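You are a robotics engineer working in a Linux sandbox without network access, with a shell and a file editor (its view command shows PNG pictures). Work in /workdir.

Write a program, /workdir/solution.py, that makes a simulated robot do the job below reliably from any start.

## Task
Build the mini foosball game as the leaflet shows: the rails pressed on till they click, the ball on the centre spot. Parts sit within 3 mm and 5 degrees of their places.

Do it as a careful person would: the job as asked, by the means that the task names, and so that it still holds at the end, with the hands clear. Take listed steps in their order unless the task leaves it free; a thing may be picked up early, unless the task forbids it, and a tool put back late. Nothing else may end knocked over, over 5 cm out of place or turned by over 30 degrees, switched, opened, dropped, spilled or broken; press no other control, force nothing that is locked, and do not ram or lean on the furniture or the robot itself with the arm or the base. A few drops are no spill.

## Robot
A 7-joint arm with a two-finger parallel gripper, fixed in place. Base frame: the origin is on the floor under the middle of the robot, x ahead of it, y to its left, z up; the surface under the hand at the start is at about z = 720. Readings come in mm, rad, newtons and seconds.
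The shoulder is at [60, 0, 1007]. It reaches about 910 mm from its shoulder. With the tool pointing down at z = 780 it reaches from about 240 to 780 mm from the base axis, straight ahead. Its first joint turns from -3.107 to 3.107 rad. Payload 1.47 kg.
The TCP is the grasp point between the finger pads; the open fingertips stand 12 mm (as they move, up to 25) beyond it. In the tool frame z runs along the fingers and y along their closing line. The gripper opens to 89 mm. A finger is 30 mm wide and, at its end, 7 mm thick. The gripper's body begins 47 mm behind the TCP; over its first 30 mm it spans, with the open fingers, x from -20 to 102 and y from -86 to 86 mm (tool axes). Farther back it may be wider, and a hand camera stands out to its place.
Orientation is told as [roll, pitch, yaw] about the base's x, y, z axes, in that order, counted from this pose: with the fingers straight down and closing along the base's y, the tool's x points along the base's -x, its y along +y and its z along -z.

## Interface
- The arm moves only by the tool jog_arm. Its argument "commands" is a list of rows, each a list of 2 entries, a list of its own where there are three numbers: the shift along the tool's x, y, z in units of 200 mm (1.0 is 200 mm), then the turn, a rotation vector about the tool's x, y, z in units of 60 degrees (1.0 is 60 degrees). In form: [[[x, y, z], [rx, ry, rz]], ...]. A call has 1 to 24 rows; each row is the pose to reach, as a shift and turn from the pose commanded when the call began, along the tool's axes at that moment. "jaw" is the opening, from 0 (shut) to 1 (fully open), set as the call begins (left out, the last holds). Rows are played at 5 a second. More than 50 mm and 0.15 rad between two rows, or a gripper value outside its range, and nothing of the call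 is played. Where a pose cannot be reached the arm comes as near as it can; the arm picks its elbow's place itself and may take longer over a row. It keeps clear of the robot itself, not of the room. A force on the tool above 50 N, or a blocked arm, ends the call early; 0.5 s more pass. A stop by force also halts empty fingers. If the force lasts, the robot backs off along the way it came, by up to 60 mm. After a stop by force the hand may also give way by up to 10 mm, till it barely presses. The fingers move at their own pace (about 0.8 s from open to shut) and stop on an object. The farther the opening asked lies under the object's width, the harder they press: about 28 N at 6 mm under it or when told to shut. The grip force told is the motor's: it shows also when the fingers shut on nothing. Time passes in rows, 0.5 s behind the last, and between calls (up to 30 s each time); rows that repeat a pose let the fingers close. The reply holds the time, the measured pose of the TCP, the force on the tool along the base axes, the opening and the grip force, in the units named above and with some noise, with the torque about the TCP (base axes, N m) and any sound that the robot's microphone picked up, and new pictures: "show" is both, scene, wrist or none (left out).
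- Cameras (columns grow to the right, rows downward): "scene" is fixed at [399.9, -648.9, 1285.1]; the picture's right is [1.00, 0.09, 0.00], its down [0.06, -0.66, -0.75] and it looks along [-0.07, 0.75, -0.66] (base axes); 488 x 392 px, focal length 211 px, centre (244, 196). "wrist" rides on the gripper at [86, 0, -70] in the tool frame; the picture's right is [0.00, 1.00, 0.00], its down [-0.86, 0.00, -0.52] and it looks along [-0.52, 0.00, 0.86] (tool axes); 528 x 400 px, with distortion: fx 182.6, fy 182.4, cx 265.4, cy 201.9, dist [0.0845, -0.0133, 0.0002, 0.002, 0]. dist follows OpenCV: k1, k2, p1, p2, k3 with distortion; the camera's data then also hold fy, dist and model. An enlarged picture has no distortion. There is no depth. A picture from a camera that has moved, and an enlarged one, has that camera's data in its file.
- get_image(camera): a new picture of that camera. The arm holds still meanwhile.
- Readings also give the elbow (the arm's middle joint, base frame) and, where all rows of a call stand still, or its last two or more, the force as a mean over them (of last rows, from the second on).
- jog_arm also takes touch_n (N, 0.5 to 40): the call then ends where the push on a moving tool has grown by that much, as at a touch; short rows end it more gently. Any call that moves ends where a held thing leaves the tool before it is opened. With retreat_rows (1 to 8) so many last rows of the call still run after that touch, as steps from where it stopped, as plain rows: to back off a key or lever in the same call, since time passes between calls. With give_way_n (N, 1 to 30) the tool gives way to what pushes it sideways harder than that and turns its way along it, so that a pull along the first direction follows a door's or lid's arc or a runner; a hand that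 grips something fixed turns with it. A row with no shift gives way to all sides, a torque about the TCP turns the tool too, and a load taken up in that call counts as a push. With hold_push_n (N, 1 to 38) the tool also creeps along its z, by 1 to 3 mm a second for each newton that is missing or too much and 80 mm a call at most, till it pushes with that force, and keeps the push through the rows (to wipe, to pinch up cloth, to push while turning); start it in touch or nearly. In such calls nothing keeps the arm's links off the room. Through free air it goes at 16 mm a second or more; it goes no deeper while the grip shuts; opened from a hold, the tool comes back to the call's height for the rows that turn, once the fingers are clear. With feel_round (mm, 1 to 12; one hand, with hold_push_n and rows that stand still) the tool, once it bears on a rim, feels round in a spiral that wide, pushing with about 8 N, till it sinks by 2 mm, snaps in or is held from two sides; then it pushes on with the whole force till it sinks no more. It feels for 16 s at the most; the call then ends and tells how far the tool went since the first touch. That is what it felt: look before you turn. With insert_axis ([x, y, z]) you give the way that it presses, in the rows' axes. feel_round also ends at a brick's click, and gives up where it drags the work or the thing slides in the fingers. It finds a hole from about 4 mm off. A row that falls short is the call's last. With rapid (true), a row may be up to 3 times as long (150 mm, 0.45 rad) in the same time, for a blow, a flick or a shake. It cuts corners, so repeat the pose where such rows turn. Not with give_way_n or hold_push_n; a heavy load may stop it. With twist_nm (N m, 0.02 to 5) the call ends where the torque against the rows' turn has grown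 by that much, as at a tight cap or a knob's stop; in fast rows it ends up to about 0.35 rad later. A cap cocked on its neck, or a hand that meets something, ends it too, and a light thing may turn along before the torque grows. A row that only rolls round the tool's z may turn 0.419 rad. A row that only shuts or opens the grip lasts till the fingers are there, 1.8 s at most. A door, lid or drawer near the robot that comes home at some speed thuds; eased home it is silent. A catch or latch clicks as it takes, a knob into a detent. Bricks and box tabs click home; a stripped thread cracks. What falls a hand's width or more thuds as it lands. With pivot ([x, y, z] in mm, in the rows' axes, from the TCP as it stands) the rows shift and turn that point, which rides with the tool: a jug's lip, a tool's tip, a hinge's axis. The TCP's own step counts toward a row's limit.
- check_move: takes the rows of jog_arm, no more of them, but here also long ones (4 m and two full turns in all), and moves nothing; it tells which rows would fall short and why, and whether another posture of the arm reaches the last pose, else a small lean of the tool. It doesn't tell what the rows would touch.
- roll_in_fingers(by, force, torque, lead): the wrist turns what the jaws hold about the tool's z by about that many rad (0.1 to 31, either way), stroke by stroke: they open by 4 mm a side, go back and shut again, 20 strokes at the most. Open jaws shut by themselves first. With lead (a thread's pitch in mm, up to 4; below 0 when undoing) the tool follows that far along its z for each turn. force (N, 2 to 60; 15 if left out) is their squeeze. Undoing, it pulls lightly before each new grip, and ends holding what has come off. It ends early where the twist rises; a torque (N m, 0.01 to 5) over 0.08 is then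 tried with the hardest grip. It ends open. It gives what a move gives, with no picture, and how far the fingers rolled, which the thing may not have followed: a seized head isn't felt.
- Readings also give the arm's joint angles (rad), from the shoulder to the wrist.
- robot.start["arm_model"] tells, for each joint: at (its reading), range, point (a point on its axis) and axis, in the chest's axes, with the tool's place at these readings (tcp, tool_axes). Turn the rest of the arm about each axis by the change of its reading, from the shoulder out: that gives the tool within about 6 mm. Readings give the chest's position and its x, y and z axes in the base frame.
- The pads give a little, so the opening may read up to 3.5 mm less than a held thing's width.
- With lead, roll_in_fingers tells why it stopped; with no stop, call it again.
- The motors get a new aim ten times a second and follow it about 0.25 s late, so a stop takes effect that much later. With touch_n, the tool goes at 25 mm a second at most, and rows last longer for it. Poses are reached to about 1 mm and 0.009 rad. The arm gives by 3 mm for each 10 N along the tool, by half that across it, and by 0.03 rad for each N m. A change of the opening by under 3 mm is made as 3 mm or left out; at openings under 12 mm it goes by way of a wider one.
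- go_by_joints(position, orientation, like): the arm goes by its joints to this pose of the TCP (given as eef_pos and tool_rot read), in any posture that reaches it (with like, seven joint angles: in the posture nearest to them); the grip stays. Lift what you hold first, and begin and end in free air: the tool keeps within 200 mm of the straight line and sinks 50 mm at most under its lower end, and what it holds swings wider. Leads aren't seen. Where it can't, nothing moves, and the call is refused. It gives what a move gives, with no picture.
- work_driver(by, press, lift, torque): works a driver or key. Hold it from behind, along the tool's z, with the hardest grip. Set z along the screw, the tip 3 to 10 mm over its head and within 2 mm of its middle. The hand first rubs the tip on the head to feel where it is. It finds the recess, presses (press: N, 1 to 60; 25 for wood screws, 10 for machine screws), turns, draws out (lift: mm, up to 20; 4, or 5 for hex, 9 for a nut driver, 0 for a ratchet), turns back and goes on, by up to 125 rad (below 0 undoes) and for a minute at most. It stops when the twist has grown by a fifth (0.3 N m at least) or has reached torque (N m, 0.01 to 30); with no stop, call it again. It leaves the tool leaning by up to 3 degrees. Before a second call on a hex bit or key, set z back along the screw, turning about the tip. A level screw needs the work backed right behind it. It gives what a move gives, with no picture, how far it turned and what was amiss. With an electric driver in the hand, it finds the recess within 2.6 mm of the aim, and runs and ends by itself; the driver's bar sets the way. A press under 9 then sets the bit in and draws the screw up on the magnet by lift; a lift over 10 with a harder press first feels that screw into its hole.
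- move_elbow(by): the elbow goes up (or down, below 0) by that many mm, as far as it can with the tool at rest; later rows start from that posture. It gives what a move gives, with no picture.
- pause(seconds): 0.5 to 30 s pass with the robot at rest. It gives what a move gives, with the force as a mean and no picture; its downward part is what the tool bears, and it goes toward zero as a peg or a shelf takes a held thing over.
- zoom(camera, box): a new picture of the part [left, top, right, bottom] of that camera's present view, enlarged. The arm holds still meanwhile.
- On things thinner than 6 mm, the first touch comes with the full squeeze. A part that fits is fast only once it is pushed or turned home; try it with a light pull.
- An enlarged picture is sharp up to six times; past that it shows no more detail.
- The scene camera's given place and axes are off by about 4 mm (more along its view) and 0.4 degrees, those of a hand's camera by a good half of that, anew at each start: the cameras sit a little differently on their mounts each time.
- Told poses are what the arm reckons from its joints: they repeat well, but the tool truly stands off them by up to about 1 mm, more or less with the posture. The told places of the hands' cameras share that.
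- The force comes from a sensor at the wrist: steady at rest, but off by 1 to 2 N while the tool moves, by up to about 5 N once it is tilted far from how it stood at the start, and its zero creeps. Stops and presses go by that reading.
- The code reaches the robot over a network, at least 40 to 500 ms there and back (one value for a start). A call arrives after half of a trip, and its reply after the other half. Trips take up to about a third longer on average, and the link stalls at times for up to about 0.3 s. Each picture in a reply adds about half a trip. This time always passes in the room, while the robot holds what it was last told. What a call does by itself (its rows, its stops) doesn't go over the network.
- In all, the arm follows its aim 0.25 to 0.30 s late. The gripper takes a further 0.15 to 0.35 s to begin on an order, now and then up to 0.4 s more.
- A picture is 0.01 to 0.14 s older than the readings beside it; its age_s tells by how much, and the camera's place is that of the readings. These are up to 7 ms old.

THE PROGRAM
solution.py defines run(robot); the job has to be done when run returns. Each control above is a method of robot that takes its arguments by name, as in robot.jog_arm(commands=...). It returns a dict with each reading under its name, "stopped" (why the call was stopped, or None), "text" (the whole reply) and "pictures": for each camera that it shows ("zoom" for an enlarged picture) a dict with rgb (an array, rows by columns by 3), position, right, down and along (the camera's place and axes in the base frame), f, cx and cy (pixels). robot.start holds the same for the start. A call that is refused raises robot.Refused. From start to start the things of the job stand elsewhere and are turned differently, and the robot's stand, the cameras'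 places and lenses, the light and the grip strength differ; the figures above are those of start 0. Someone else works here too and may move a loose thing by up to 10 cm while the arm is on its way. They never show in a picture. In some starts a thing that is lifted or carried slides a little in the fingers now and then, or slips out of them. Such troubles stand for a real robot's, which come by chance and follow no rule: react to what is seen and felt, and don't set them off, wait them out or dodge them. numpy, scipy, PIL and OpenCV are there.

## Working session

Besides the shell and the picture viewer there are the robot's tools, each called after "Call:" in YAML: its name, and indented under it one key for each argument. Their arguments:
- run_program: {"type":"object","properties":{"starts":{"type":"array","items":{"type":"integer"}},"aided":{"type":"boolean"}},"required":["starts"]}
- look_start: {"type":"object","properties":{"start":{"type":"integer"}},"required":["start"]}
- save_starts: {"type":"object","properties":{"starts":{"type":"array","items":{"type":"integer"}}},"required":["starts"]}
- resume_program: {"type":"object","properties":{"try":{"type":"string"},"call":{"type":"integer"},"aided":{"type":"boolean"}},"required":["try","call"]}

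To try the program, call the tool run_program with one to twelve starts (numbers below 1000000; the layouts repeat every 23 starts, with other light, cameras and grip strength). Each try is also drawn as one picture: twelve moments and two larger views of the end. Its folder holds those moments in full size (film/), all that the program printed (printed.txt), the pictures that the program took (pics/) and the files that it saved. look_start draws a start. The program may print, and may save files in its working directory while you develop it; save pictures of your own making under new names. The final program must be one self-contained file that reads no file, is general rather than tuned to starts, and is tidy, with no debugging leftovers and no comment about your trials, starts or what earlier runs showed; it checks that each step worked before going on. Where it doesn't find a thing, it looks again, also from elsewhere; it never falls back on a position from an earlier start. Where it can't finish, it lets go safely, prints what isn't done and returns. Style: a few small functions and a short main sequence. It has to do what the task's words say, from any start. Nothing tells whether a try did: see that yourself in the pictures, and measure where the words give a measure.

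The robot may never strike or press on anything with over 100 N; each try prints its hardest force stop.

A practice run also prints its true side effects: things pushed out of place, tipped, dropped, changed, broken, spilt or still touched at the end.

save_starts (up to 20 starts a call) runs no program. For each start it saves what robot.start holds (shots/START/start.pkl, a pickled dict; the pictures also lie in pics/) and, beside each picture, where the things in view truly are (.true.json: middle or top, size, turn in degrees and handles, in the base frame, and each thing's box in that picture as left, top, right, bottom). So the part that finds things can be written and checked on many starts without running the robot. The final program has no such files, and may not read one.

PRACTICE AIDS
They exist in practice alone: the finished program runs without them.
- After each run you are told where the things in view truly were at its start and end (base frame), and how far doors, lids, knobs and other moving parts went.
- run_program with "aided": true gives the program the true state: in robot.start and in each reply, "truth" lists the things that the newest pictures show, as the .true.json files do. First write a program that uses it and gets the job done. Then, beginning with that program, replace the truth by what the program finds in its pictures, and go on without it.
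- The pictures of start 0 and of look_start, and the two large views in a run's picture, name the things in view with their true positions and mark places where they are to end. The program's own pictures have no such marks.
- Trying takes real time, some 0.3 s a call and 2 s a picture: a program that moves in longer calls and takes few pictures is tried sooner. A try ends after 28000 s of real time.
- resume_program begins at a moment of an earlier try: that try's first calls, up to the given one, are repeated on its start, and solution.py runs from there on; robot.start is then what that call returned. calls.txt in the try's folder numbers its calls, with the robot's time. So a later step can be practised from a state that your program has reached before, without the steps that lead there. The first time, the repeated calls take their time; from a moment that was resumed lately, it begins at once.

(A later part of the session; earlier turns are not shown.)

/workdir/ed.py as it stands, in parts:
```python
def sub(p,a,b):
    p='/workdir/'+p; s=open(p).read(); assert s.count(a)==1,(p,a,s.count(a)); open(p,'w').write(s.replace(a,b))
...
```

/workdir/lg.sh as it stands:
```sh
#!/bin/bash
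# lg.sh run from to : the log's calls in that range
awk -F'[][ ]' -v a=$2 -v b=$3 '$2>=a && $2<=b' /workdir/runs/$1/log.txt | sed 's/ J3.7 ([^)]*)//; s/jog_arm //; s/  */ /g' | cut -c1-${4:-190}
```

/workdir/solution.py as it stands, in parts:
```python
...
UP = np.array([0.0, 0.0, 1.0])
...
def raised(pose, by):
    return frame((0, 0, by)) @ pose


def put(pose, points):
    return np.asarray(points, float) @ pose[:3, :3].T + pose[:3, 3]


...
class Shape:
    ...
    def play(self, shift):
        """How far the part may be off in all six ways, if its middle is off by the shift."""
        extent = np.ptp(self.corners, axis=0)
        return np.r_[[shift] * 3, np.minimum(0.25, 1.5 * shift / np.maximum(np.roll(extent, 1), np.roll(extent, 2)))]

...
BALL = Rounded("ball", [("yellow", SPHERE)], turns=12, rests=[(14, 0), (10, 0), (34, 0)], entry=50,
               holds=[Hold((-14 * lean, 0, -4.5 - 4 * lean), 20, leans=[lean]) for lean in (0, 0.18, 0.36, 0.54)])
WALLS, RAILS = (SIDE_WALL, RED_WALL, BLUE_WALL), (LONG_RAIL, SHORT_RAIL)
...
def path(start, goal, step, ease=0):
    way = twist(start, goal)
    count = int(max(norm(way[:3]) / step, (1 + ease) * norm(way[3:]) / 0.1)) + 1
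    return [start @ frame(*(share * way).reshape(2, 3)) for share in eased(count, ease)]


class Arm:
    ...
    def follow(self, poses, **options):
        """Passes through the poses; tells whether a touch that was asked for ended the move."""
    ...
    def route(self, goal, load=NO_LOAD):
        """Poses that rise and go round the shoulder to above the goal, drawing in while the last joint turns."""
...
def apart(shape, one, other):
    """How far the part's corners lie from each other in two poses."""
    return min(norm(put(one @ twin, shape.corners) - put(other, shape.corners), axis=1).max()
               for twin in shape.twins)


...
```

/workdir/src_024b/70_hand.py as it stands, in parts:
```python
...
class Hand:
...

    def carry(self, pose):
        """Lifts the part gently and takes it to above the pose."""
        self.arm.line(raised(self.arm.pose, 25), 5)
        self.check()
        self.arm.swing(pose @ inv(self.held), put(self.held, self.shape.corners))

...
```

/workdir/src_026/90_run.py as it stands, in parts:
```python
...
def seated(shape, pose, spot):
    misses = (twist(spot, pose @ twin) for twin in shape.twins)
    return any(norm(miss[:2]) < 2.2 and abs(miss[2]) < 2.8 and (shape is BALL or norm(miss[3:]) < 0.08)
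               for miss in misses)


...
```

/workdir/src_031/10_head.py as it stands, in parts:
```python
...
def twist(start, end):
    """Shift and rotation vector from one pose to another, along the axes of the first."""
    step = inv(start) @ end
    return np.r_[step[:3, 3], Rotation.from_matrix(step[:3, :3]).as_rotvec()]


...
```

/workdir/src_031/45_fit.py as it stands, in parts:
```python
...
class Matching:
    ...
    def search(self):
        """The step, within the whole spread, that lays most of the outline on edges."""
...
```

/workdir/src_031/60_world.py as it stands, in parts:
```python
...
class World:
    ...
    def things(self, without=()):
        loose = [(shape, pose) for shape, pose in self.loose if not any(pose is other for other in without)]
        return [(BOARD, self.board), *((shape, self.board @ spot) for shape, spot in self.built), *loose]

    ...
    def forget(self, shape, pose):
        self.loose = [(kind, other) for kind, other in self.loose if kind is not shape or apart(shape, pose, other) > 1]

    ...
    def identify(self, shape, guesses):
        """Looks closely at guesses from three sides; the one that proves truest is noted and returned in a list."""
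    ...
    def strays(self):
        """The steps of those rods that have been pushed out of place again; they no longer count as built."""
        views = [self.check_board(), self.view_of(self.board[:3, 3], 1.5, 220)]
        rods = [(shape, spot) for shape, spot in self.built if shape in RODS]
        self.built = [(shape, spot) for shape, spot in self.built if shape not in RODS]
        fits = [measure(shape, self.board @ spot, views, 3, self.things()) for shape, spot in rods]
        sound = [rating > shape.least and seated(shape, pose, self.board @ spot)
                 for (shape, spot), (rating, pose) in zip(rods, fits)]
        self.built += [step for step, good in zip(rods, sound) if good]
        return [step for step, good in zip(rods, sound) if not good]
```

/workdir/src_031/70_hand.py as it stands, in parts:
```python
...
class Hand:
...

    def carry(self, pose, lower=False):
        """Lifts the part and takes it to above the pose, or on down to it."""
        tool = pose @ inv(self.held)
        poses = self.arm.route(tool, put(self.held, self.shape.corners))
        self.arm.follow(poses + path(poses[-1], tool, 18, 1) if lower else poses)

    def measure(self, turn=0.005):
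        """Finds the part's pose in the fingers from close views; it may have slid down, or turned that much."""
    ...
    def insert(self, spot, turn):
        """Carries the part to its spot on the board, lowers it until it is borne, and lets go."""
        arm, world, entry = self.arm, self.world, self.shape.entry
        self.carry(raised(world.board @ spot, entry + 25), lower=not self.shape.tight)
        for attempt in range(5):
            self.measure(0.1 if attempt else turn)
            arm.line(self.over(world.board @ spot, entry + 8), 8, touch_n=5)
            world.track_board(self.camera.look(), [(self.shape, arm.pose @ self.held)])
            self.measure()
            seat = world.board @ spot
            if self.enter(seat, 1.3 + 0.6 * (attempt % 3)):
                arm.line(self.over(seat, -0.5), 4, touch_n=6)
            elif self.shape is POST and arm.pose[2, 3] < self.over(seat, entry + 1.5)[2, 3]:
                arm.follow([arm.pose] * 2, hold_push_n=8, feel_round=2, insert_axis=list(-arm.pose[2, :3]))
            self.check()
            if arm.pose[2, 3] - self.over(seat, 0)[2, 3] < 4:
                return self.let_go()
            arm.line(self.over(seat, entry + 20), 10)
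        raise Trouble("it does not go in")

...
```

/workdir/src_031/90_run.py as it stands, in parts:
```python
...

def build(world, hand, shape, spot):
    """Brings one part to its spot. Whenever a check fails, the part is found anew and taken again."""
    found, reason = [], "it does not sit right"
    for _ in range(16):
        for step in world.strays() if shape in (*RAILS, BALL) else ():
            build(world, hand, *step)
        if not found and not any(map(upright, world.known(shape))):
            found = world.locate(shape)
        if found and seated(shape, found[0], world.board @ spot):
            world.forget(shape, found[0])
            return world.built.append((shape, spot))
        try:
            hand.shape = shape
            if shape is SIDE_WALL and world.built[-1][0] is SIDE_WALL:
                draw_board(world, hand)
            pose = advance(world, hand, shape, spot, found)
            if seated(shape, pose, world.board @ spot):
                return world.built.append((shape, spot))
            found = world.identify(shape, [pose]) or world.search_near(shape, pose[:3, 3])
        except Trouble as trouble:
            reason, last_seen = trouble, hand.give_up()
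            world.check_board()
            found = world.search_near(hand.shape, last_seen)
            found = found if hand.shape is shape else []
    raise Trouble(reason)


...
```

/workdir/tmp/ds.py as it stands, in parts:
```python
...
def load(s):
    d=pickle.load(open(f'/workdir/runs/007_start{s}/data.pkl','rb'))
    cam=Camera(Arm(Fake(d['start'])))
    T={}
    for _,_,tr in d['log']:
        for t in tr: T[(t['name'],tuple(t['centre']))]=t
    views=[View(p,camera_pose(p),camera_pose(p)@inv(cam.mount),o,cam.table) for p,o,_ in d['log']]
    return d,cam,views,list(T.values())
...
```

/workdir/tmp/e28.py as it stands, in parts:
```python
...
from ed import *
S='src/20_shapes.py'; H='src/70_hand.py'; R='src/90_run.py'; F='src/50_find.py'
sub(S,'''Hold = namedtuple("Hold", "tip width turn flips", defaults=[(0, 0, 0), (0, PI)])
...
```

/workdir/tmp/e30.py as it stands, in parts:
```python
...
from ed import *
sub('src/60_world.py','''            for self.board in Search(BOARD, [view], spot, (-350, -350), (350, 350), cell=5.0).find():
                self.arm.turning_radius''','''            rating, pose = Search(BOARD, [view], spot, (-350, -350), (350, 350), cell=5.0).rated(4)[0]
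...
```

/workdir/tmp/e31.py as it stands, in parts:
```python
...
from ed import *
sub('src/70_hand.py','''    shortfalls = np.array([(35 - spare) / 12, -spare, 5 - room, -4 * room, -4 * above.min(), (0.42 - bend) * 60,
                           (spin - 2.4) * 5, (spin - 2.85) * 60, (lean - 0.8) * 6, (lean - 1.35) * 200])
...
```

```bash
cd /workdir && ./lg.sh 031_start220 398 442 200 | grep -v 'fit board'; cat tmp/pic.py
```

```text
[398 699] fit red 2-player rod 2 (-0.60 0.26 0.37)(0.79 0.17 -0.21) 0.57
[398 699] measure red 2-player rod 0.34 (332.9 546.6 787.0) (-0.00 0.01 1.00)
[398 699] fit red 3-player rod 2 (-0.93 0.22 0.66)(-1.06 0.17 0.22) 0.59
[398 699] measure red 3-player rod 0.46 (432.4 448.2 787.3) (-0.00 -0.02 1.00)
[398 699] measure blue 3-player rod 0.36 (381.9 496.9 787.1) (0.00 -0.00 1.00)
[398 699] fit blue 2-player rod 2 (0.35 -0.62 -0.19)(0.50 0.02 -0.08) 0.59
[398 699] measure blue 2-player rod 0.41 (481.9 398.2 786.5) (-0.00 0.01 1.00)
[398 699] STRAYS []
[398 699] PLAN long rail 0 (594.1 138.0 720.0) up (0.00 0.00 1.00) grip (48.0 0.0 27.5) 26 lean 0 0 spin 0.46 1.3 to (0 -87 76) (0 0 1)
[399 706] . 24 {'jaw': 0.29} (628.5 170.3 882.1) (0.0 0.3 -136.8) F (1.1 0.0 -0.3) T (0.00 0.15 -0.01) w 26.0 
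[400 706] fit long rail 1 (0.58 -0.08 0.00)(0.00 0.00 -0.24) 0.6
[400 706] measure long rail 0.38 (594.6 138.4 720.0) (0.00 0.00 1.00)
[401 711] . 5 {'touch_n': 5} (629.0 170.8 780.2) (-0.1 -0.1 -136.8) F (0.7 -0.1 0.0) T (-0.01 0.12 -0.03) w 26.0 
[402 711] fit long rail 1 (-0.74 0.03 0.00)(0.00 0.00 0.00) 0.6
[402 711] measure long rail 0.33 (594.0 137.9 720.0) (0.00 0.00 1.00)
[403 714] . 8 {'touch_n': 5} (629.3 171.9 748.4) (-0.1 -0.1 -136.8) F (0.8 -0.1 -0.5) T (0.04 0.12 -0.02) w 26.0 
[404 715] . 3 {'jaw': 0.06} (629.8 170.9 748.0) (-0.1 0.3 -136.8) F (0.9 -0.3 -0.6) T (0.04 0.13 -0.02) w 14.0 
[404 715] GRASP long rail done
[405 721] . 24 (359.4 417.5 863.0) (-0.1 -0.1 -58.1) F (1.0 -0.1 -1.0) T (0.03 0.15 -0.01) w 14.0 
[406 723] . 5 (311.3 444.7 864.2) (-0.1 0.0 -44.7) F (1.1 -0.5 -0.8) T (0.08 0.18 -0.02) w 14.0 
[409 723] fit long rail 3 (-0.75 -0.05 0.89)(0.00 -0.18 0.01) 0.73
[410 724] . 3 {'touch_n': 5} (310.8 444.6 847.4) (-0.1 0.0 -44.7) F (0.8 -0.1 -0.8) T (0.03 0.13 -0.01) w 14.0 
[414 724] fit long rail 3 (0.00 0.05 0.17)(0.00 -0.13 0.02) 0.73
[415 727] . 5 {'touch_n': 4} (311.3 444.5 845.5) (-0.1 -1.5 -45.2) F (1.3 0.0 -0.3) T (0.01 0.20 -0.03) w 14.0 
[416 729] . 5 {'touch_n': 4} (311.2 444.8 845.5) (-0.1 -1.5 -44.7) F (0.8 -0.3 -0.9) T (0.07 0.13 -0.01) w 14.0 
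[417 731] . 5 {'touch_n': 4} (311.7 444.4 845.0) (0.0 -1.9 -44.9) F (0.9 -0.1 -0.9) T (0.02 0.15 -0.02) w 14.0 
[418 733] . 5 {'touch_n': 4} (311.5 444.1 845.3) (0.0 -1.3 -44.9) F (0.9 0.1 -0.8) T (0.00 0.15 -0.02) w 14.0 
[419 737] . 20 {'touch_n': 4} (311.2 444.8 832.7) (0.3 0.2 -44.9) F (1.0 -0.3 -0.6) T (0.05 0.16 -0.02) w 14.0 
[420 739] . 3 {'touch_n': 6} (311.1 445.2 825.1) (0.2 0.3 -44.8) F (0.6 -1.3 3.4) T (-0.06 0.30 0.02) w 14.0 
[421 740] . 3 {'jaw': 0.29} (310.6 445.1 823.1) (-0.2 0.3 -44.8) F (1.3 -0.1 -0.2) T (0.01 0.20 -0.02) w 26.3 
[422 742] . 6 (310.6 444.6 858.3) (-0.2 0.3 -44.8) F (1.2 -0.2 -0.3) T (0.01 0.20 -0.02) w 26.3 
[423 743] . 1 (310.8 444.6 881.0) (-0.2 0.2 -44.8) F (1.3 -0.4 -0.1) T (0.06 0.19 -0.01) w 26.3 
[423 743] INSERT long rail done
[424 744] . 1 (311.1 444.8 881.2) (-0.2 0.3 -44.8) F (1.1 0.1 -0.1) T (-0.01 0.17 -0.02) w 26.3 
[426 746] . 3 (261.4 394.3 881.8) (-0.1 0.2 -44.8) F (1.3 0.1 -0.3) T (-0.04 0.20 -0.01) w 26.3 
[427 746] INSPECT long rail (-1.42 0.98 5.12)(2.26 0.49 -0.06) 0.61 NOT SEATED
[428 752] . 24 {'jaw': 1} (312.3 388.7 914.2) (-0.2 0.1 -151.2) F (0.9 0.3 -0.3) T (-0.04 0.14 -0.02) w 88.5 
[429 757] . 22 {'jaw': 1} (357.9 378.3 942.0) (0.0 -0.3 115.1) F (1.0 -0.2 -0.3) T (0.02 0.16 -0.02) w 88.5 
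[431 763] . 24 {'jaw': 1} (363.6 431.9 942.2) (0.3 -0.4 -137.4) F (1.1 -0.1 -0.4) T (0.00 0.17 -0.02) w 88.5 
[432 765] . 5 {'jaw': 1} (362.7 437.5 943.3) (-0.1 0.2 -124.8) F (1.0 -0.2 -0.2) T (0.02 0.14 -0.01) w 88.5 
[434 770] . 24 {'jaw': 1} (314.6 414.3 942.8) (0.2 0.1 -17.1) F (1.2 -0.2 -0.3) T (0.01 0.18 -0.03) w 88.5 
[435 772] . 5 {'jaw': 1} (309.8 412.2 942.0) (-0.4 -0.1 -4.3) F (1.2 -0.1 -0.4) T (0.01 0.18 -0.02) w 88.5 
[436 772] fit long rail 3 (-0.09 2.68 -4.81)(-4.04 -0.49 -0.29) 0.66
[436 772] measure long rail 0.42 (345.3 411.2 797.1) (-0.00 -0.03 1.00)
[436 772] fit long rail 3 (-0.02 0.02 0.00)(0.10 -0.02 -0.00) 0.66
[436 772] measure long rail 0.42 (345.3 411.3 797.1) (0.00 -0.03 1.00)
[436 772] IDENTIFY long rail 1 (345.3 411.3 797.1)(0.00 -0.03 1.00)
[437 780] . 24 (381.4 448.8 912.5) (0.0 -0.1 -110.5) F (1.0 -0.1 -0.3) T (0.02 0.15 -0.02) w 88.5 
[438 782] . 6 (395.4 457.3 907.1) (0.0 -0.1 -126.2) F (0.9 -0.5 0.0) T (0.07 0.13 -0.03) w 88.5 
[440 787] . 22 (421.5 459.7 896.9) (0.2 0.3 -40.4) F (1.2 0.0 -0.2) T (0.00 0.18 -0.02) w 88.5 
[441 787] fit red 2-player rod 2 (-0.82 -0.11 0.69)(0.85 -0.04 -0.57) 0.55
[441 787] measure red 2-player rod 0.16 (332.7 547.3 787.5) (0.00 0.01 1.00)
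[441 787] fit red 3-player rod 2 (-0.90 0.19 0.55)(-1.31 0.21 0.10) 0.58
[441 787] measure red 3-player rod 0.45 (432.3 448.4 787.4) (-0.00 -0.02 1.00)
[441 787] measure blue 3-player rod 0.35 (381.9 497.1 787.2) (0.00 0.01 1.00)
[441 787] measure blue 2-player rod 0.28 (481.7 398.3 786.7) (-0.00 0.01 1.00)
[441 787] STRAYS ['red 2-player rod']
[441 787] IDENTIFY red 2-player rod 0
[442 794] . 24 (109.8 594.1 969.5) (7.2 18.4 -73.5) F (1.2 0.0 0.2) T (-0.01 0.16 0.04) w 88.5 
# pic.py run:call[,call] ... -> sheet of the program's pictures at (or just before) these calls
import sys,glob,cv2,numpy as np
ims=[]; scale=float(sys.argv[1])
for a in sys.argv[2:]:
    run,calls=a.split(':'); R=glob.glob(f'/workdir/runs/{run}')[0]
    zooms=[int(l.split()[0]) for l in open(R+'/calls.txt') if l.split()[-1:]==['zoom']]; files=sorted(glob.glob(R+'/pics/*_zoom.png'),key=lambda f:int(f.split('/')[-1].split('_')[0]))
    for n in calls.split(','):
        k=max(i for i,z in enumerate(zooms) if z<=int(n)); im=cv2.resize(cv2.imread(files[k]),None,fx=scale,fy=scale,interpolation=cv2.INTER_AREA)
        cv2.putText(im,f'{run[-3:]}:{zooms[k]}',(3,14),0,.5,(255,0,255),2); ims.append(im)
c=max(1,int(1620//max(i.shape[1] for i in ims))); h=max(i.shape[0] for i in ims); w=max(i.shape[1] for i in ims)
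ims=[np.pad(i,((0,h-i.shape[0]),(0,w-i.shape[1]),(0,0))) for i in ims]; c=min(c,len(ims)); ims+=[ims[0]*0]*(-len(ims)%c)
cv2.imwrite('/workdir/tmp/o.png',np.vstack([np.hstack(ims[i:i+c]) for i in range(0,len(ims),c)]))
```

```bash
cd /workdir && cat > tmp/t48.py <<'EOF'
import glob,re,collections
rows=[]
for f in sorted(glob.glob('/workdir/runs/029_*/log.txt')+glob.glob('/workdir/runs/03*/log.txt')):
    L=open(f).read().split('\n')
    for i,l in enumerate(L):
        if 'STRAYS' in l:
            n=l.split(']')[0]; blk=[x for x in L[max(0,i-10):i] if x.startswith(n+']')]
            for j,x in enumerate(blk):
                m=re.search(r'measure (.* rod) (\S+) (.*)',x)
                if m:
                    fit=re.search(r'fit '+m[1]+r' 2 (.*)',blk[j-1]) if j else None
                    rows.append((float(m[2]),f.split('/')[-2],n,m[1],m[1] in l,fit and fit[1],m[3]))
print(len(rows))
for r in sorted(rows,key=lambda r:r[0])[:22]: print(*r)
print([r[:5] for r in rows if r[4] and r[0]>0.2])
import numpy as np
s=[float(r[5].split()[-1]) for r in rows if r[5] and not r[4]]; print(np.percentile(s,[0,1,5,50]))
EOF
python3 tmp/t48.py; ./lg.sh 031_start221 492 498 200 | grep -v ' fit '; ./lg.sh 031_start221 523 533 200 | grep -v ' fit \|measure'; ./lg.sh 031_start221 558 570 200 | grep -v ' fit \|measure'; python3 tmp/pic.py 0.75 031_start221:496,516,519
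```

```text
708
0.0 029_start149 [496 961 red 3-player rod True None (563.1 163.3 788.3) (0.00 0.02 1.00)
0.01 029_start144 [646 1736 blue 3-player rod True None (553.5 72.6 787.8) (0.00 0.09 1.00)
0.01 029_start148 [637 1414 red 3-player rod True None (433.5 432.5 789.1) (0.00 0.03 1.00)
0.01 029_start150 [509 948 red 2-player rod True (1.21 -1.95 1.74)(0.90 -0.70 -0.79) 0.25 (368.5 571.4 788.4) (0.01 0.02 1.00)
0.03 029_start147 [526 988 red 2-player rod True (-2.70 0.22 -0.03)(2.13 0.06 0.24) 0.18 (507.4 322.7 786.7) (-0.00 0.04 1.00)
0.04 029_start149 [740 1506 red 3-player rod True None (558.7 165.0 785.2) (0.00 -0.06 1.00)
0.08 029_start146 [1049 2577 red 3-player rod True (1.08 -0.88 0.75)(5.25 0.16 -0.36) 0.29 (538.9 68.1 787.9) (-0.00 0.09 1.00)
0.1 029_start148 [744 1648 red 2-player rod True (1.50 -2.88 1.18)(-5.06 -0.12 -0.60) 0.31 (332.7 537.9 788.3) (0.00 -0.09 1.00)
0.11 031_start220 [845 2020 red 2-player rod True None (331.6 546.8 787.3) (-0.00 0.12 0.99)
0.16 029_start146 [597 1368 red 2-player rod True (-0.36 1.07 1.35)(0.77 0.30 0.27) 0.57 (536.8 206.5 788.6) (-0.01 0.01 1.00)
0.16 029_start146 [741 1802 red 2-player rod True (0.06 0.38 0.10)(0.99 0.02 0.31) 0.61 (536.5 206.8 787.4) (-0.00 0.02 1.00)
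0.16 029_start146 [857 2108 red 2-player rod True None (537.1 207.2 787.3) (-0.00 0.02 1.00)
0.16 031_start220 [441 787 red 2-player rod True (-0.82 -0.11 0.69)(0.85 -0.04 -0.57) 0.55 (332.7 547.3 787.5) (0.00 0.01 1.00)
0.16 031_start220 [691 1595 red 2-player rod True None (333.3 547.9 787.6) (0.00 0.01 1.00)
0.17 029_start146 [671 1586 red 2-player rod True (-0.17 0.53 0.44)(0.93 0.08 0.31) 0.61 (536.7 206.6 787.8) (-0.00 0.02 1.00)
0.19 029_start143 [674 1408 red 2-player rod True (-3.28 -0.95 -3.27)(2.18 -0.40 0.13) 0.39 (292.6 573.2 783.7) (0.01 0.04 1.00)
0.2 029_start143 [886 1979 red 2-player rod False None (292.7 571.2 787.3) (0.00 0.01 1.00)
0.2 029_start148 [889 2084 red 2-player rod False None (335.8 536.0 787.8) (-0.00 0.02 1.00)
0.2 031_start234 [483 829 red 2-player rod False (0.06 0.09 0.64)(0.53 0.22 -0.20) 0.7 (635.4 214.0 787.6) (-0.00 0.01 1.00)
0.21 029_start146 [597 1368 blue 2-player rod False None (542.4 -3.0 788.0) (0.00 0.02 1.00)
0.21 029_start148 [591 1321 red 2-player rod False (1.52 -0.19 0.43)(0.36 -0.04 0.06) 0.71 (334.7 535.9 787.4) (0.00 0.01 1.00)
0.21 029_start149 [666 1349 blue 2-player rod False (0.47 -0.63 0.73)(0.85 -0.35 0.11) 0.57 (560.9 96.1 787.6) (0.01 0.01 1.00)
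[(0.29, '029_start144', '[747 2007', 'blue 2-player rod', True), (0.48, '029_start144', '[916 2560', 'red 3-player rod', True), (0.44, '029_start146', '[1194 2887', 'red 3-player rod', True)]
[0.53 0.56 0.57 0.67]
[492 846] . 24 {'jaw': 0.29} (650.4 128.6 884.0) (-0.1 0.2 -116.1) F (0.5 -0.5 0.0) T (0.06 0.08 0.00) w 25.9 
[493 847] . 6 {'jaw': 0.29} (706.9 67.7 882.6) (0.0 0.0 -127.7) F (0.3 -0.5 -0.1) T (0.08 0.04 0.00) w 25.9 
[494 847] measure short rail 0.4 (713.9 76.9 720.0) (0.00 0.00 1.00)
[495 852] . 5 {'touch_n': 5} (706.6 67.9 779.9) (-0.1 0.0 -128.2) F (0.5 -0.3 0.0) T (0.04 0.07 0.01) w 25.9 
[496 852] measure short rail 0.3 (714.2 76.7 720.0) (0.00 0.00 1.00)
[497 854] . 8 {'touch_n': 5} (706.8 66.8 761.7) (0.1 0.0 -127.5) F (0.0 -0.5 -0.6) T (0.06 0.01 0.01) w 25.9 stopped in row 7: TOUCH
[497 854] TROUBLE in grasp the hand met something
[498 856] . 3 {'jaw': 0.29} (707.4 66.8 762.7) (0.2 0.1 -127.5) F (0.2 -0.4 -0.1) T (0.06 0.03 0.01) w 25.9 
[523 934] IDENTIFY short rail 3 (713.7 76.7 720.1)(0.00 0.01 1.00)
[524 942] . 24 (382.7 347.0 899.1) (-0.1 -0.3 -111.7) F (0.6 -0.5 -0.2) T (0.06 0.09 0.01) w 88.8 
[525 945] . 8 (351.9 422.6 901.6) (0.0 0.1 -124.7) F (0.4 -0.6 -0.2) T (0.09 0.06 0.01) w 88.8 
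[527 950] . 22 (381.3 425.4 891.8) (0.0 0.2 -38.7) F (0.3 -0.5 0.1) T (0.06 0.03 0.02) w 88.8 
[528 950] STRAYS []
[528 950] PLAN short rail 2 (713.7 76.7 720.1) up (0.00 0.01 1.00) grip (-14.7 0.0 29.8) 26 lean 10 10 spin -2.36 -0.52 to (-147 0 76) (0 0 1)
[529 958] . 24 {'jaw': np.float64(0.29)} (422.7 274.9 888.5) (2.1 -2.6 -132.5) F (0.4 -0.1 -0.5) T (0.00 0.06 0.01) w 25.9 
[530 963] . 24 {'jaw': np.float64(0.29)} (618.9 156.3 883.7) (4.8 7.1 97.0) F (0.6 0.1 0.0) T (-0.03 0.07 0.00) w 25.9 
[531 966] . 14 {'jaw': np.float64(0.29)} (727.2 95.0 880.7) (-0.5 10.5 52.6) F (0.7 -0.3 -0.4) T (0.02 0.10 -0.01) w 25.9 
[532 971] . 4 {'touch_n': 5} (728.1 96.6 796.8) (-0.6 10.4 52.1) F (-0.2 0.1 0.2) T (-0.03 0.05 -0.01) w 25.5 stopped in row 4: TOUCH
[532 971] TROUBLE in grasp the hand met something
[533 972] . 3 {'jaw': 0.29} (727.5 95.7 797.0) (-0.5 10.5 52.2) F (0.3 0.2 -0.2) T (-0.05 0.07 0.00) w 25.9 
[558 1051] IDENTIFY short rail 3 (713.7 77.1 720.6)(-0.00 0.01 1.00)
[559 1059] . 24 (382.5 345.0 897.5) (0.3 0.1 -111.6) F (0.0 -0.3 -0.5) T (0.03 0.00 0.00) w 88.8 
[560 1061] . 8 (352.2 422.7 901.8) (-0.1 -0.2 -124.6) F (0.4 -0.3 -0.2) T (0.05 0.05 0.01) w 88.8 
[562 1063] . 2 (352.2 423.6 926.8) (-0.1 -0.1 -124.6) F (0.5 -0.3 -0.1) T (0.04 0.07 0.00) w 88.8 
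[563 1064] . go_by_joints 0 (351.9 424.3 977.7) (-0.1 -0.1 -124.5) F (0.3 -0.4 -0.2) T (0.06 0.04 0.00) w 88.8 
[564 1069] . 22 (381.3 423.6 890.8) (0.0 -0.2 -38.9) F (0.4 -0.6 -0.4) T (0.09 0.05 0.00) w 88.8 
[565 1069] STRAYS []
[565 1069] PLAN short rail 10 (713.7 77.1 720.6) up (0.00 -0.01 1.00) grip (-12.0 0.0 27.5) 20 lean 1 0 spin 0.81 -0.51 to (-147 0 76) (0 0 1)
[566 1077] . 24 {'jaw': np.float64(0.22)} (649.4 127.8 882.8) (0.3 0.2 -115.8) F (0.4 -0.5 -0.2) T (0.07 0.05 0.00) w 20.4 
[567 1079] . 6 {'jaw': np.float64(0.22)} (705.1 67.3 881.9) (0.4 0.1 -127.7) F (0.4 -0.3 -0.3) T (0.05 0.05 0.01) w 20.4 
[568 1083] . 4 {'touch_n': 5} (705.7 67.3 793.1) (0.8 0.6 -127.6) F (0.5 -0.5 -0.1) T (0.08 0.06 0.01) w 20.4 
[569 1086] . 11 {'touch_n': 5} (706.1 68.0 747.6) (0.3 0.0 -127.6) F (0.4 -0.5 -0.2) T (0.07 0.06 0.01) w 20.4 
[570 1088] . 3 {'jaw': 0.06} (706.1 68.0 747.7) (0.3 0.0 -127.6) F (0.4 -0.6 -0.2) T (0.08 0.04 0.01) w 14.1 
[570 1088] GRASP short rail done
```

View /workdir/tmp/o.png

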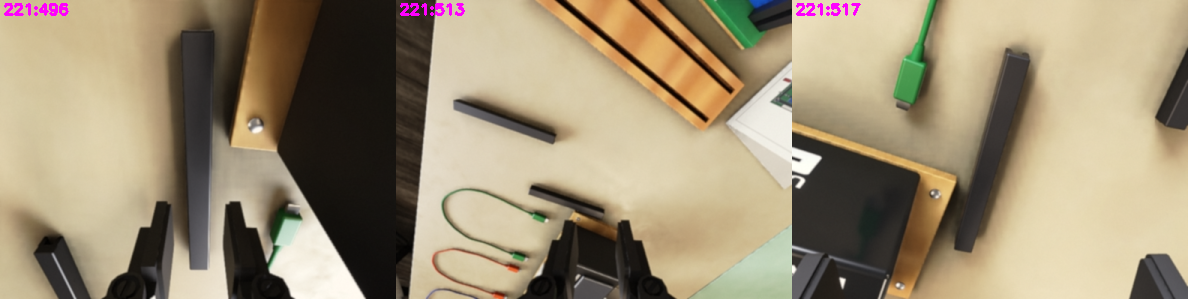

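```bash
cd /workdir/tmp && cat > t49.py <<'EOF'
from ds import *
def fits(R):
    f=open(R+'/fits.pkl','rb')
    while True:
        try: yield pickle.load(f)
        except Exception: return
rows=[]
for R in sorted(glob.glob('/workdir/runs/029_*')+glob.glob('/workdir/runs/03*')):
    S={int(l[1:].split()[0]):l for l in open(R+'/log.txt') if 'STRAYS' in l}
    for d in fits(R):
        if d['n'] in S and 'rod' in d['shape'] and len(d['views'])==2:
            t=twist(d['pose'],d['got'][0]); rows.append((round(d['got'][1],2),R[-12:],d['n'],d['shape'][:6],d['shape'] in S[d['n']],t[:3].round(1).tolist(),round(np.degrees(t[3]))))
print(len(rows))
for r in sorted(rows)[:24]: print(*r)
EOF
python3 t49.py
```

```text
708
0.17 029_start149 496 red 3- True [-2.0, 3.8, 1.2] 1
0.18 029_start147 526 red 2- True [-2.7, 0.2, -0.0] 2
0.22 029_start148 637 red 3- True [1.4, 2.7, 2.2] 2
0.23 029_start144 646 blue 3 True [1.6, 4.2, 1.3] 5
0.23 029_start149 740 red 3- True [2.6, 1.9, -1.6] -3
0.25 029_start150 509 red 2- True [1.2, -2.0, 1.7] 1
0.29 029_start146 1049 red 3- True [1.1, -0.9, 0.7] 5
0.31 029_start148 744 red 2- True [1.5, -2.9, 1.2] -5
0.39 029_start143 674 red 2- True [-3.3, -1.0, -3.3] 2
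0.49 031_start220 845 red 2- True [0.4, -1.1, 0.8] 7
0.5 029_start149 834 red 3- False [0.4, 1.2, 1.0] 1
0.52 029_start149 451 blue 3 False [-0.2, 0.1, 0.5] 1
0.53 029_start143 886 blue 2 False [0.7, -0.5, 0.4] 3
0.53 029_start147 526 red 3- False [-0.1, 0.2, 0.8] 1
0.53 029_start149 496 blue 3 False [0.0, -0.2, 0.4] 2
0.53 029_start149 574 blue 3 False [0.1, 0.0, 0.6] 1
0.53 029_start149 740 blue 3 False [-0.2, 0.1, 0.5] 1
0.54 029_start147 480 blue 3 False [1.1, -0.2, 0.2] 1
0.54 029_start147 526 blue 3 False [1.5, 0.2, 0.6] 1
0.54 029_start147 626 blue 3 False [1.3, -0.1, 0.6] 1
0.54 029_start149 666 blue 3 False [0.2, 0.1, 0.5] 1
0.54 029_start149 692 blue 3 False [0.1, 0.1, 0.2] 1
0.54 031_start220 1074 red 2- False [0.3, -0.7, 0.7] -1
0.55 029_start146 597 blue 3 False [0.5, -0.9, 0.8] 0
```

```bash
cd /workdir && cat > tmp/e32.py <<'EOF'
import sys; sys.path.insert(0,'/workdir')
from ed import *
sub('src/60_world.py','''        fits = [measure(shape, self.board @ spot, views, 3, self.things()) for shape, spot in rods]
        sound = [rating > shape.least and seated(shape, pose, self.board @ spot)
                 for (shape, spot), (rating, pose) in zip(rods, fits)]
''','''        fits = [fit(shape, self.board @ spot, views, shape.play(3), others=self.things()) for shape, spot in rods]
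        sound = [support > 0.45 and seated(shape, pose, self.board @ spot)
                 for (shape, spot), (pose, support) in zip(rods, fits)]
''')
sub('src/60_world.py','apart(shape, pose, other) > 1]','apart(shape, pose, other) > 5]')
sub('src/90_run.py','''def build(world, hand, shape, spot):
    """Brings one part to its spot. Whenever a check fails, the part is found anew and taken again."""
    found, reason = [], "it does not sit right"
    for _ in range(16):
        for step in world.strays() if shape in (*RAILS, BALL) else ():
            build(world, hand, *step)
        if not found''','''def build(world, hand, shape, spot, found=()):
    """Brings one part to its spot. Whenever a check fails, the part is found anew and taken again."""
    reason = "it does not sit right"
    for _ in range(16):
        if not found''')
sub('src/90_run.py','''            return world.built.append((shape, spot))
        try:
''','''            return world.built.append((shape, spot))
        for rod, place in world.strays() if shape in (*RAILS, BALL) else ():
            build(world, hand, rod, place, world.identify(rod, [world.board @ place]))
        try:
''')
sub('src/70_hand.py','''    def carry(self, pose, lower=False):
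        """Lifts the part and takes it to above the pose, or on down to it."""
        tool = pose @ inv(self.held)
        poses = self.arm.route(tool, put(self.held, self.shape.corners))
        self.arm.follow(poses + path(poses[-1], tool, 18, 1) if lower else poses)
''','''    def carry(self, pose):
        """Lifts the part and takes it to above the pose, with room for it to slide down in the fingers."""
        self.arm.follow(self.arm.route(pose @ inv(self.held), put(self.held, self.shape.corners) + 10 * UP))
''')
sub('src/70_hand.py','''        self.carry(raised(world.board @ spot, entry + 25), lower=not self.shape.tight)
''','''        self.carry(raised(world.board @ spot, entry + 25))
''')
EOF
python3 tmp/e32.py && ./build.sh && awk 'length>120' solution.py; grep -n "def insert" -A22 src/70_hand.py; grep -h "fit corner post [12] " runs/031_*/log.txt | awk '{print $NF}' | sort -n | sed -n '1p;5p;20p;$p'
```

```text
195:    def insert(self, spot, turn):
196-        """Carries the part to its spot on the board, lowers it until it is borne, and lets go."""
197-        arm, world, entry = self.arm, self.world, self.shape.entry
198-        self.carry(raised(world.board @ spot, entry + 25))
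199-        for attempt in range(5):
200-            self.measure(0.1 if attempt else turn)
201-            arm.line(self.over(world.board @ spot, entry + 8), 8, touch_n=5)
202-            world.track_board(self.camera.look(), [(self.shape, arm.pose @ self.held)])
203-            self.measure()
204-            seat = world.board @ spot
205-            if self.enter(seat, 1.3 + 0.6 * (attempt % 3)):
206-                arm.line(self.over(seat, -0.5), 4, touch_n=6)
207-            elif self.shape is POST and arm.pose[2, 3] < self.over(seat, entry + 1.5)[2, 3]:
208-                arm.follow([arm.pose] * 2, hold_push_n=8, feel_round=2, insert_axis=list(-arm.pose[2, :3]))
209-            self.check()
210-            if arm.pose[2, 3] - self.over(seat, 0)[2, 3] < 4:
211-                return self.let_go()
212-            arm.line(self.over(seat, entry + 20), 10)
213-        raise Trouble("it does not go in")
214-
215-    def set_down(self, pose):
216-        """Carries the part to the pose, lowers it until it is borne, and lets go."""
217-        self.carry(pose)
0.44
0.46
0.53
0.88
```

```bash
cd /workdir && for d in runs/02[3-9]_start* runs/03*_start*; do s=${d##*start}; n=$(grep -c 'the hand met something' $d/log.txt 2>/dev/null); [ "${n:-0}" -gt 0 ] && { echo "== $d layout $((s%23))"; grep -B14 'TROUBLE in .* the hand met something' $d/log.txt | grep 'PLAN\|TROUBLE' | awk '/PLAN/{p=$0} /TROUBLE/{print p}' | cut -c1-135; }; done | tail -60; grep -h 'PLAN short rail' runs/*_start{106,129}/log.txt | cut -c1-140
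```

```text
[316 1058] PLAN corner post 28 (249.5 386.3 732.0) up (1.00 -0.00 0.01) grip (18.8 0.0 61.3) 36 lean 20 69 spin -1.53 -1.76 to (0 0 24)
[346 1165] PLAN corner post 32 (249.4 386.4 732.2) up (1.00 -0.00 0.01) grip (18.8 0.0 61.3) 36 lean 20 69 spin -1.53 -1.76 to (0 0 24)
[378 1273] PLAN corner post 30 (249.5 386.2 732.0) up (1.00 -0.00 0.01) grip (18.8 0.0 61.3) 36 lean 20 69 spin -1.53 -1.76 to (-0 0 24
[408 1380] PLAN corner post 26 (249.5 386.4 732.0) up (1.00 -0.00 0.02) grip (18.8 0.0 61.3) 36 lean 19 69 spin -1.53 -1.76 to (0 0 24)
[440 1489] PLAN corner post 29 (249.4 386.5 732.0) up (1.00 -0.00 0.01) grip (18.8 0.0 61.3) 36 lean 20 69 spin -1.53 -1.76 to (0 0 24)
[472 1599] PLAN corner post 29 (249.3 386.5 732.0) up (1.00 -0.00 0.02) grip (18.8 0.0 61.3) 36 lean 20 69 spin -1.53 -1.76 to (0 -0 24
[502 1705] PLAN corner post 27 (249.1 386.2 732.0) up (1.00 0.00 0.01) grip (18.8 0.0 61.3) 36 lean 20 69 spin -1.53 -1.76 to (0 0 24) 
== runs/026_start126 layout 11
[176 409] PLAN corner post 33 (402.3 154.8 732.5) up (1.00 -0.01 -0.00) grip (18.8 0.0 61.3) 36 lean 21 69 spin 0.87 1.22 to (0 0 24) (
[204 506] PLAN corner post 97 (403.4 151.7 732.0) up (1.00 -0.00 0.00) grip (17.3 0.0 58.7) 30 lean 10 80 spin 1.07 1.22 to (0 0 24) (0
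== runs/027_start128 layout 13
[253 665] PLAN side wall 83 (552.7 271.6 735.0) up (-0.00 -0.79 0.61) grip (56.2 -23.5 30.0) 66 lean 42 21 spin -2.94 -0.42 to (-177 0 
[287 787] PLAN side wall 99 (552.7 271.4 735.3) up (0.00 -0.79 0.61) grip (58.1 -21.8 30.0) 66 lean 39 10 spin 0.26 0.09 to (177 0 95) 
[365 1078] PLAN side wall 68 (558.6 295.7 734.9) up (0.00 0.79 0.61) grip (61.9 21.8 30.0) 66 lean 39 10 spin 0.2 0.12 to (177 0 95) (0
[394 1185] PLAN side wall 83 (558.6 295.8 735.1) up (0.00 0.79 0.61) grip (116.9 21.8 30.0) 66 lean 39 10 spin 0.23 0.13 to (177 0 95) 
[423 1292] PLAN side wall 95 (558.8 295.9 735.0) up (0.00 0.79 0.62) grip (61.9 21.8 30.0) 66 lean 39 10 spin 0.2 0.12 to (177 0 95) (0
[454 1404] PLAN side wall 108 (559.1 296.0 734.9) up (-0.00 -0.79 0.61) grip (1.9 -21.8 30.0) 66 lean 39 10 spin 0.3 0.1 to (177 -0 95)
[483 1510] PLAN side wall 109 (559.1 295.9 735.2) up (-0.00 0.79 0.61) grip (116.9 21.8 30.0) 66 lean 39 10 spin 0.24 0.13 to (177 0 95
[512 1620] PLAN side wall 111 (559.0 296.0 735.0) up (-0.00 -0.79 0.62) grip (111.2 -23.5 30.0) 66 lean 42 21 spin 0.07 0.09 to (177 0 
[541 1734] PLAN side wall 110 (558.8 296.4 735.0) up (0.00 0.79 0.61) grip (56.2 23.5 30.0) 66 lean 42 21 spin 0.39 0.11 to (177 0 95) 
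[570 1842] PLAN side wall 128 (559.1 296.0 734.8) up (-0.00 -0.79 0.62) grip (58.1 -21.8 30.0) 66 lean 39 10 spin 0.15 0.09 to (177 0 9
[599 1949] PLAN side wall 119 (559.2 296.5 735.1) up (0.00 -0.79 0.61) grip (1.9 -21.8 30.0) 66 lean 39 10 spin 0.3 0.1 to (177 0 95) (
== runs/027_start130 layout 15
[840 1851] PLAN ball 22 (24.1 604.5 730.5) up (0.00 0.00 1.00) grip (0.0 0.0 20.0) 32 lean 0 0 spin 0.46 1.18 to (0 0 34) (0 0 1)
== runs/027_start131 layout 16
[607 1438] PLAN long rail 29 (481.7 -165.4 720.0) up (0.00 0.00 1.00) grip (48.0 0.0 27.5) 20 lean 0 0 spin -2.69 -1.92 to (-0 -87 76) 
== runs/027_start132 layout 17
[300 744] PLAN side wall 0 (472.9 -172.9 724.0) up (0.00 0.00 1.00) grip (10.0 0.0 58.7) 18 lean 0 0 spin 0.41 1.47 to (-0 -87 24) (0 0
[330 824] PLAN side wall 1 (470.9 -169.7 725.2) up (0.00 -0.15 0.99) grip (80.0 0.0 58.7) 18 lean 8 0 spin 0.28 1.29 to (-0 -87 24) (0 
[359 904] PLAN side wall 10 (470.6 -169.1 725.0) up (0.00 -0.15 0.99) grip (10.0 0.0 58.7) 12 lean 8 0 spin 0.32 1.47 to (-0 -87 24) (0
[390 987] PLAN side wall 11 (470.3 -168.0 724.9) up (0.00 -0.14 0.99) grip (80.0 0.0 58.7) 12 lean 8 0 spin 0.28 1.29 to (-0 -87 24) (0
[419 1068] PLAN side wall 13 (470.2 -167.2 725.0) up (0.00 -0.15 0.99) grip (-60.0 0.0 58.7) 18 lean 9 0 spin 0.38 1.66 to (0 -87 24) (
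[448 1149] PLAN side wall 19 (469.8 -166.0 724.9) up (-0.00 -0.14 0.99) grip (-60.0 0.0 58.7) 12 lean 8 0 spin 0.38 1.66 to (-0 -87 24)
[479 1232] PLAN side wall 35 (469.3 -165.3 725.0) up (0.00 -0.15 0.99) grip (10.0 0.0 58.7) 12 lean 8 0 spin 0.32 1.47 to (-0 -87 24) (
[563 1501] PLAN side wall 67 (464.8 -197.9 735.2) up (0.00 -0.79 0.61) grip (5.6 -24.3 30.0) 66 lean 47 31 spin 0.51 0.25 to (177 0 95)
[618 1689] PLAN side wall 1 (430.4 -137.6 724.0) up (0.00 0.00 1.00) grip (80.0 0.0 58.7) 18 lean 0 0 spin 0.22 1.29 to (0 -87 24) (0 0
[651 1784] PLAN side wall 11 (430.0 -146.2 725.2) up (0.00 -0.15 0.99) grip (80.0 0.0 58.7) 12 lean 9 0 spin 0.22 1.29 to (0 -87 24) (0
[680 1864] PLAN side wall 36 (429.8 -146.2 725.1) up (0.00 -0.15 0.99) grip (80.0 0.0 58.7) 12 lean 9 0 spin 0.22 1.29 to (-0 -87 24) (
== runs/027_start133 layout 18
[785 1575] PLAN ball 0 (300.8 378.0 730.0) up (0.00 0.00 1.00) grip (0.0 0.0 20.0) 32 lean 0 0 spin 1.48 1.61 to (0 0 34) (0 0 1)
== runs/027_start134 layout 19
[293 660] PLAN side wall 160 (496.6 260.5 727.7) up (0.00 -1.00 -0.08) grip (54.4 -24.3 30.0) 66 lean 31 31 spin 0.39 -0.03 to (117 0 9
== runs/027_start142 layout 4
[513 1148] PLAN blue 2-player rod 1 (586.5 273.7 800.4) up (-0.43 0.05 0.90) grip (37.3 0.0 15.2) 22 lean 15 10 spin 0.72 -0.0 to (105 
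[541 1256] PLAN blue 2-player rod 7 (586.5 273.5 800.5) up (-0.43 0.04 0.90) grip (37.3 0.0 15.2) 16 lean 15 10 spin 0.72 -0.0 to (105 
== runs/028_start139 layout 1
[264 647] PLAN side wall 3 (564.2 297.9 724.0) up (0.00 0.00 1.00) grip (7.4 0.0 61.0) 18 lean 10 10 spin 0.26 1.52 to (0 87 24) (0 0 1
== runs/028_start140 layout 2
[143 341] PLAN corner post none
== runs/028_start141 layout 3
[927 1872] PLAN long rail 0 (612.6 97.2 794.0) up (0.03 0.21 0.98) grip (50.7 0.0 29.8) 26 lean 15 10 spin -1.62 -1.62 to (-0 87 76) (0
== runs/029_start144 layout 6
[404 1073] PLAN red 3-player rod 1 (543.7 538.3 777.3) up (-0.11 -0.01 0.99) grip (2.7 0.0 15.2) 22 lean 17 10 spin 2.23 -0.3 to (-35 0
== runs/029_start150 layout 12
[334 598] PLAN red 3-player rod 1 (77.3 729.3 757.9) up (0.00 0.02 1.00) grip (-2.7 0.0 15.2) 22 lean 11 10 spin 2.34 -0.15 to (35 0 67
== runs/031_start219 layout 12
[369 877] PLAN red 3-player rod 1 (76.5 730.4 757.7) up (0.00 0.03 1.00) grip (-2.7 0.0 15.2) 22 lean 10 10 spin 2.33 -0.17 to (35 0 67
== runs/031_start221 layout 14
[491 838] PLAN short rail 0 (714.1 77.5 720.0) up (0.00 0.00 1.00) grip (-12.0 0.0 27.5) 26 lean 0 0 spin 0.81 -0.51 to (-147 0 76) (0 
[528 950] PLAN short rail 2 (713.7 76.7 720.1) up (0.00 0.01 1.00) grip (-14.7 0.0 29.8) 26 lean 10 10 spin -2.36 -0.52 to (-147 0 76) 
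[611 1169] PLAN short rail 0 (714.1 77.5 720.0) up (0.00 0.00 1.00) grip (-12.0 0.0 27.5) 26 lean 0 0 spin 0.81 -0.52 to (-147 0 76) (0 0 1)
[649 1234] PLAN short rail 0 (553.1 38.3 720.0) up (0.00 0.00 1.00) grip (-12.0 0.0 27.5) 26 lean 0 0 spin 0.89 0.02 to (147 -0 76) (0 0 1)
```

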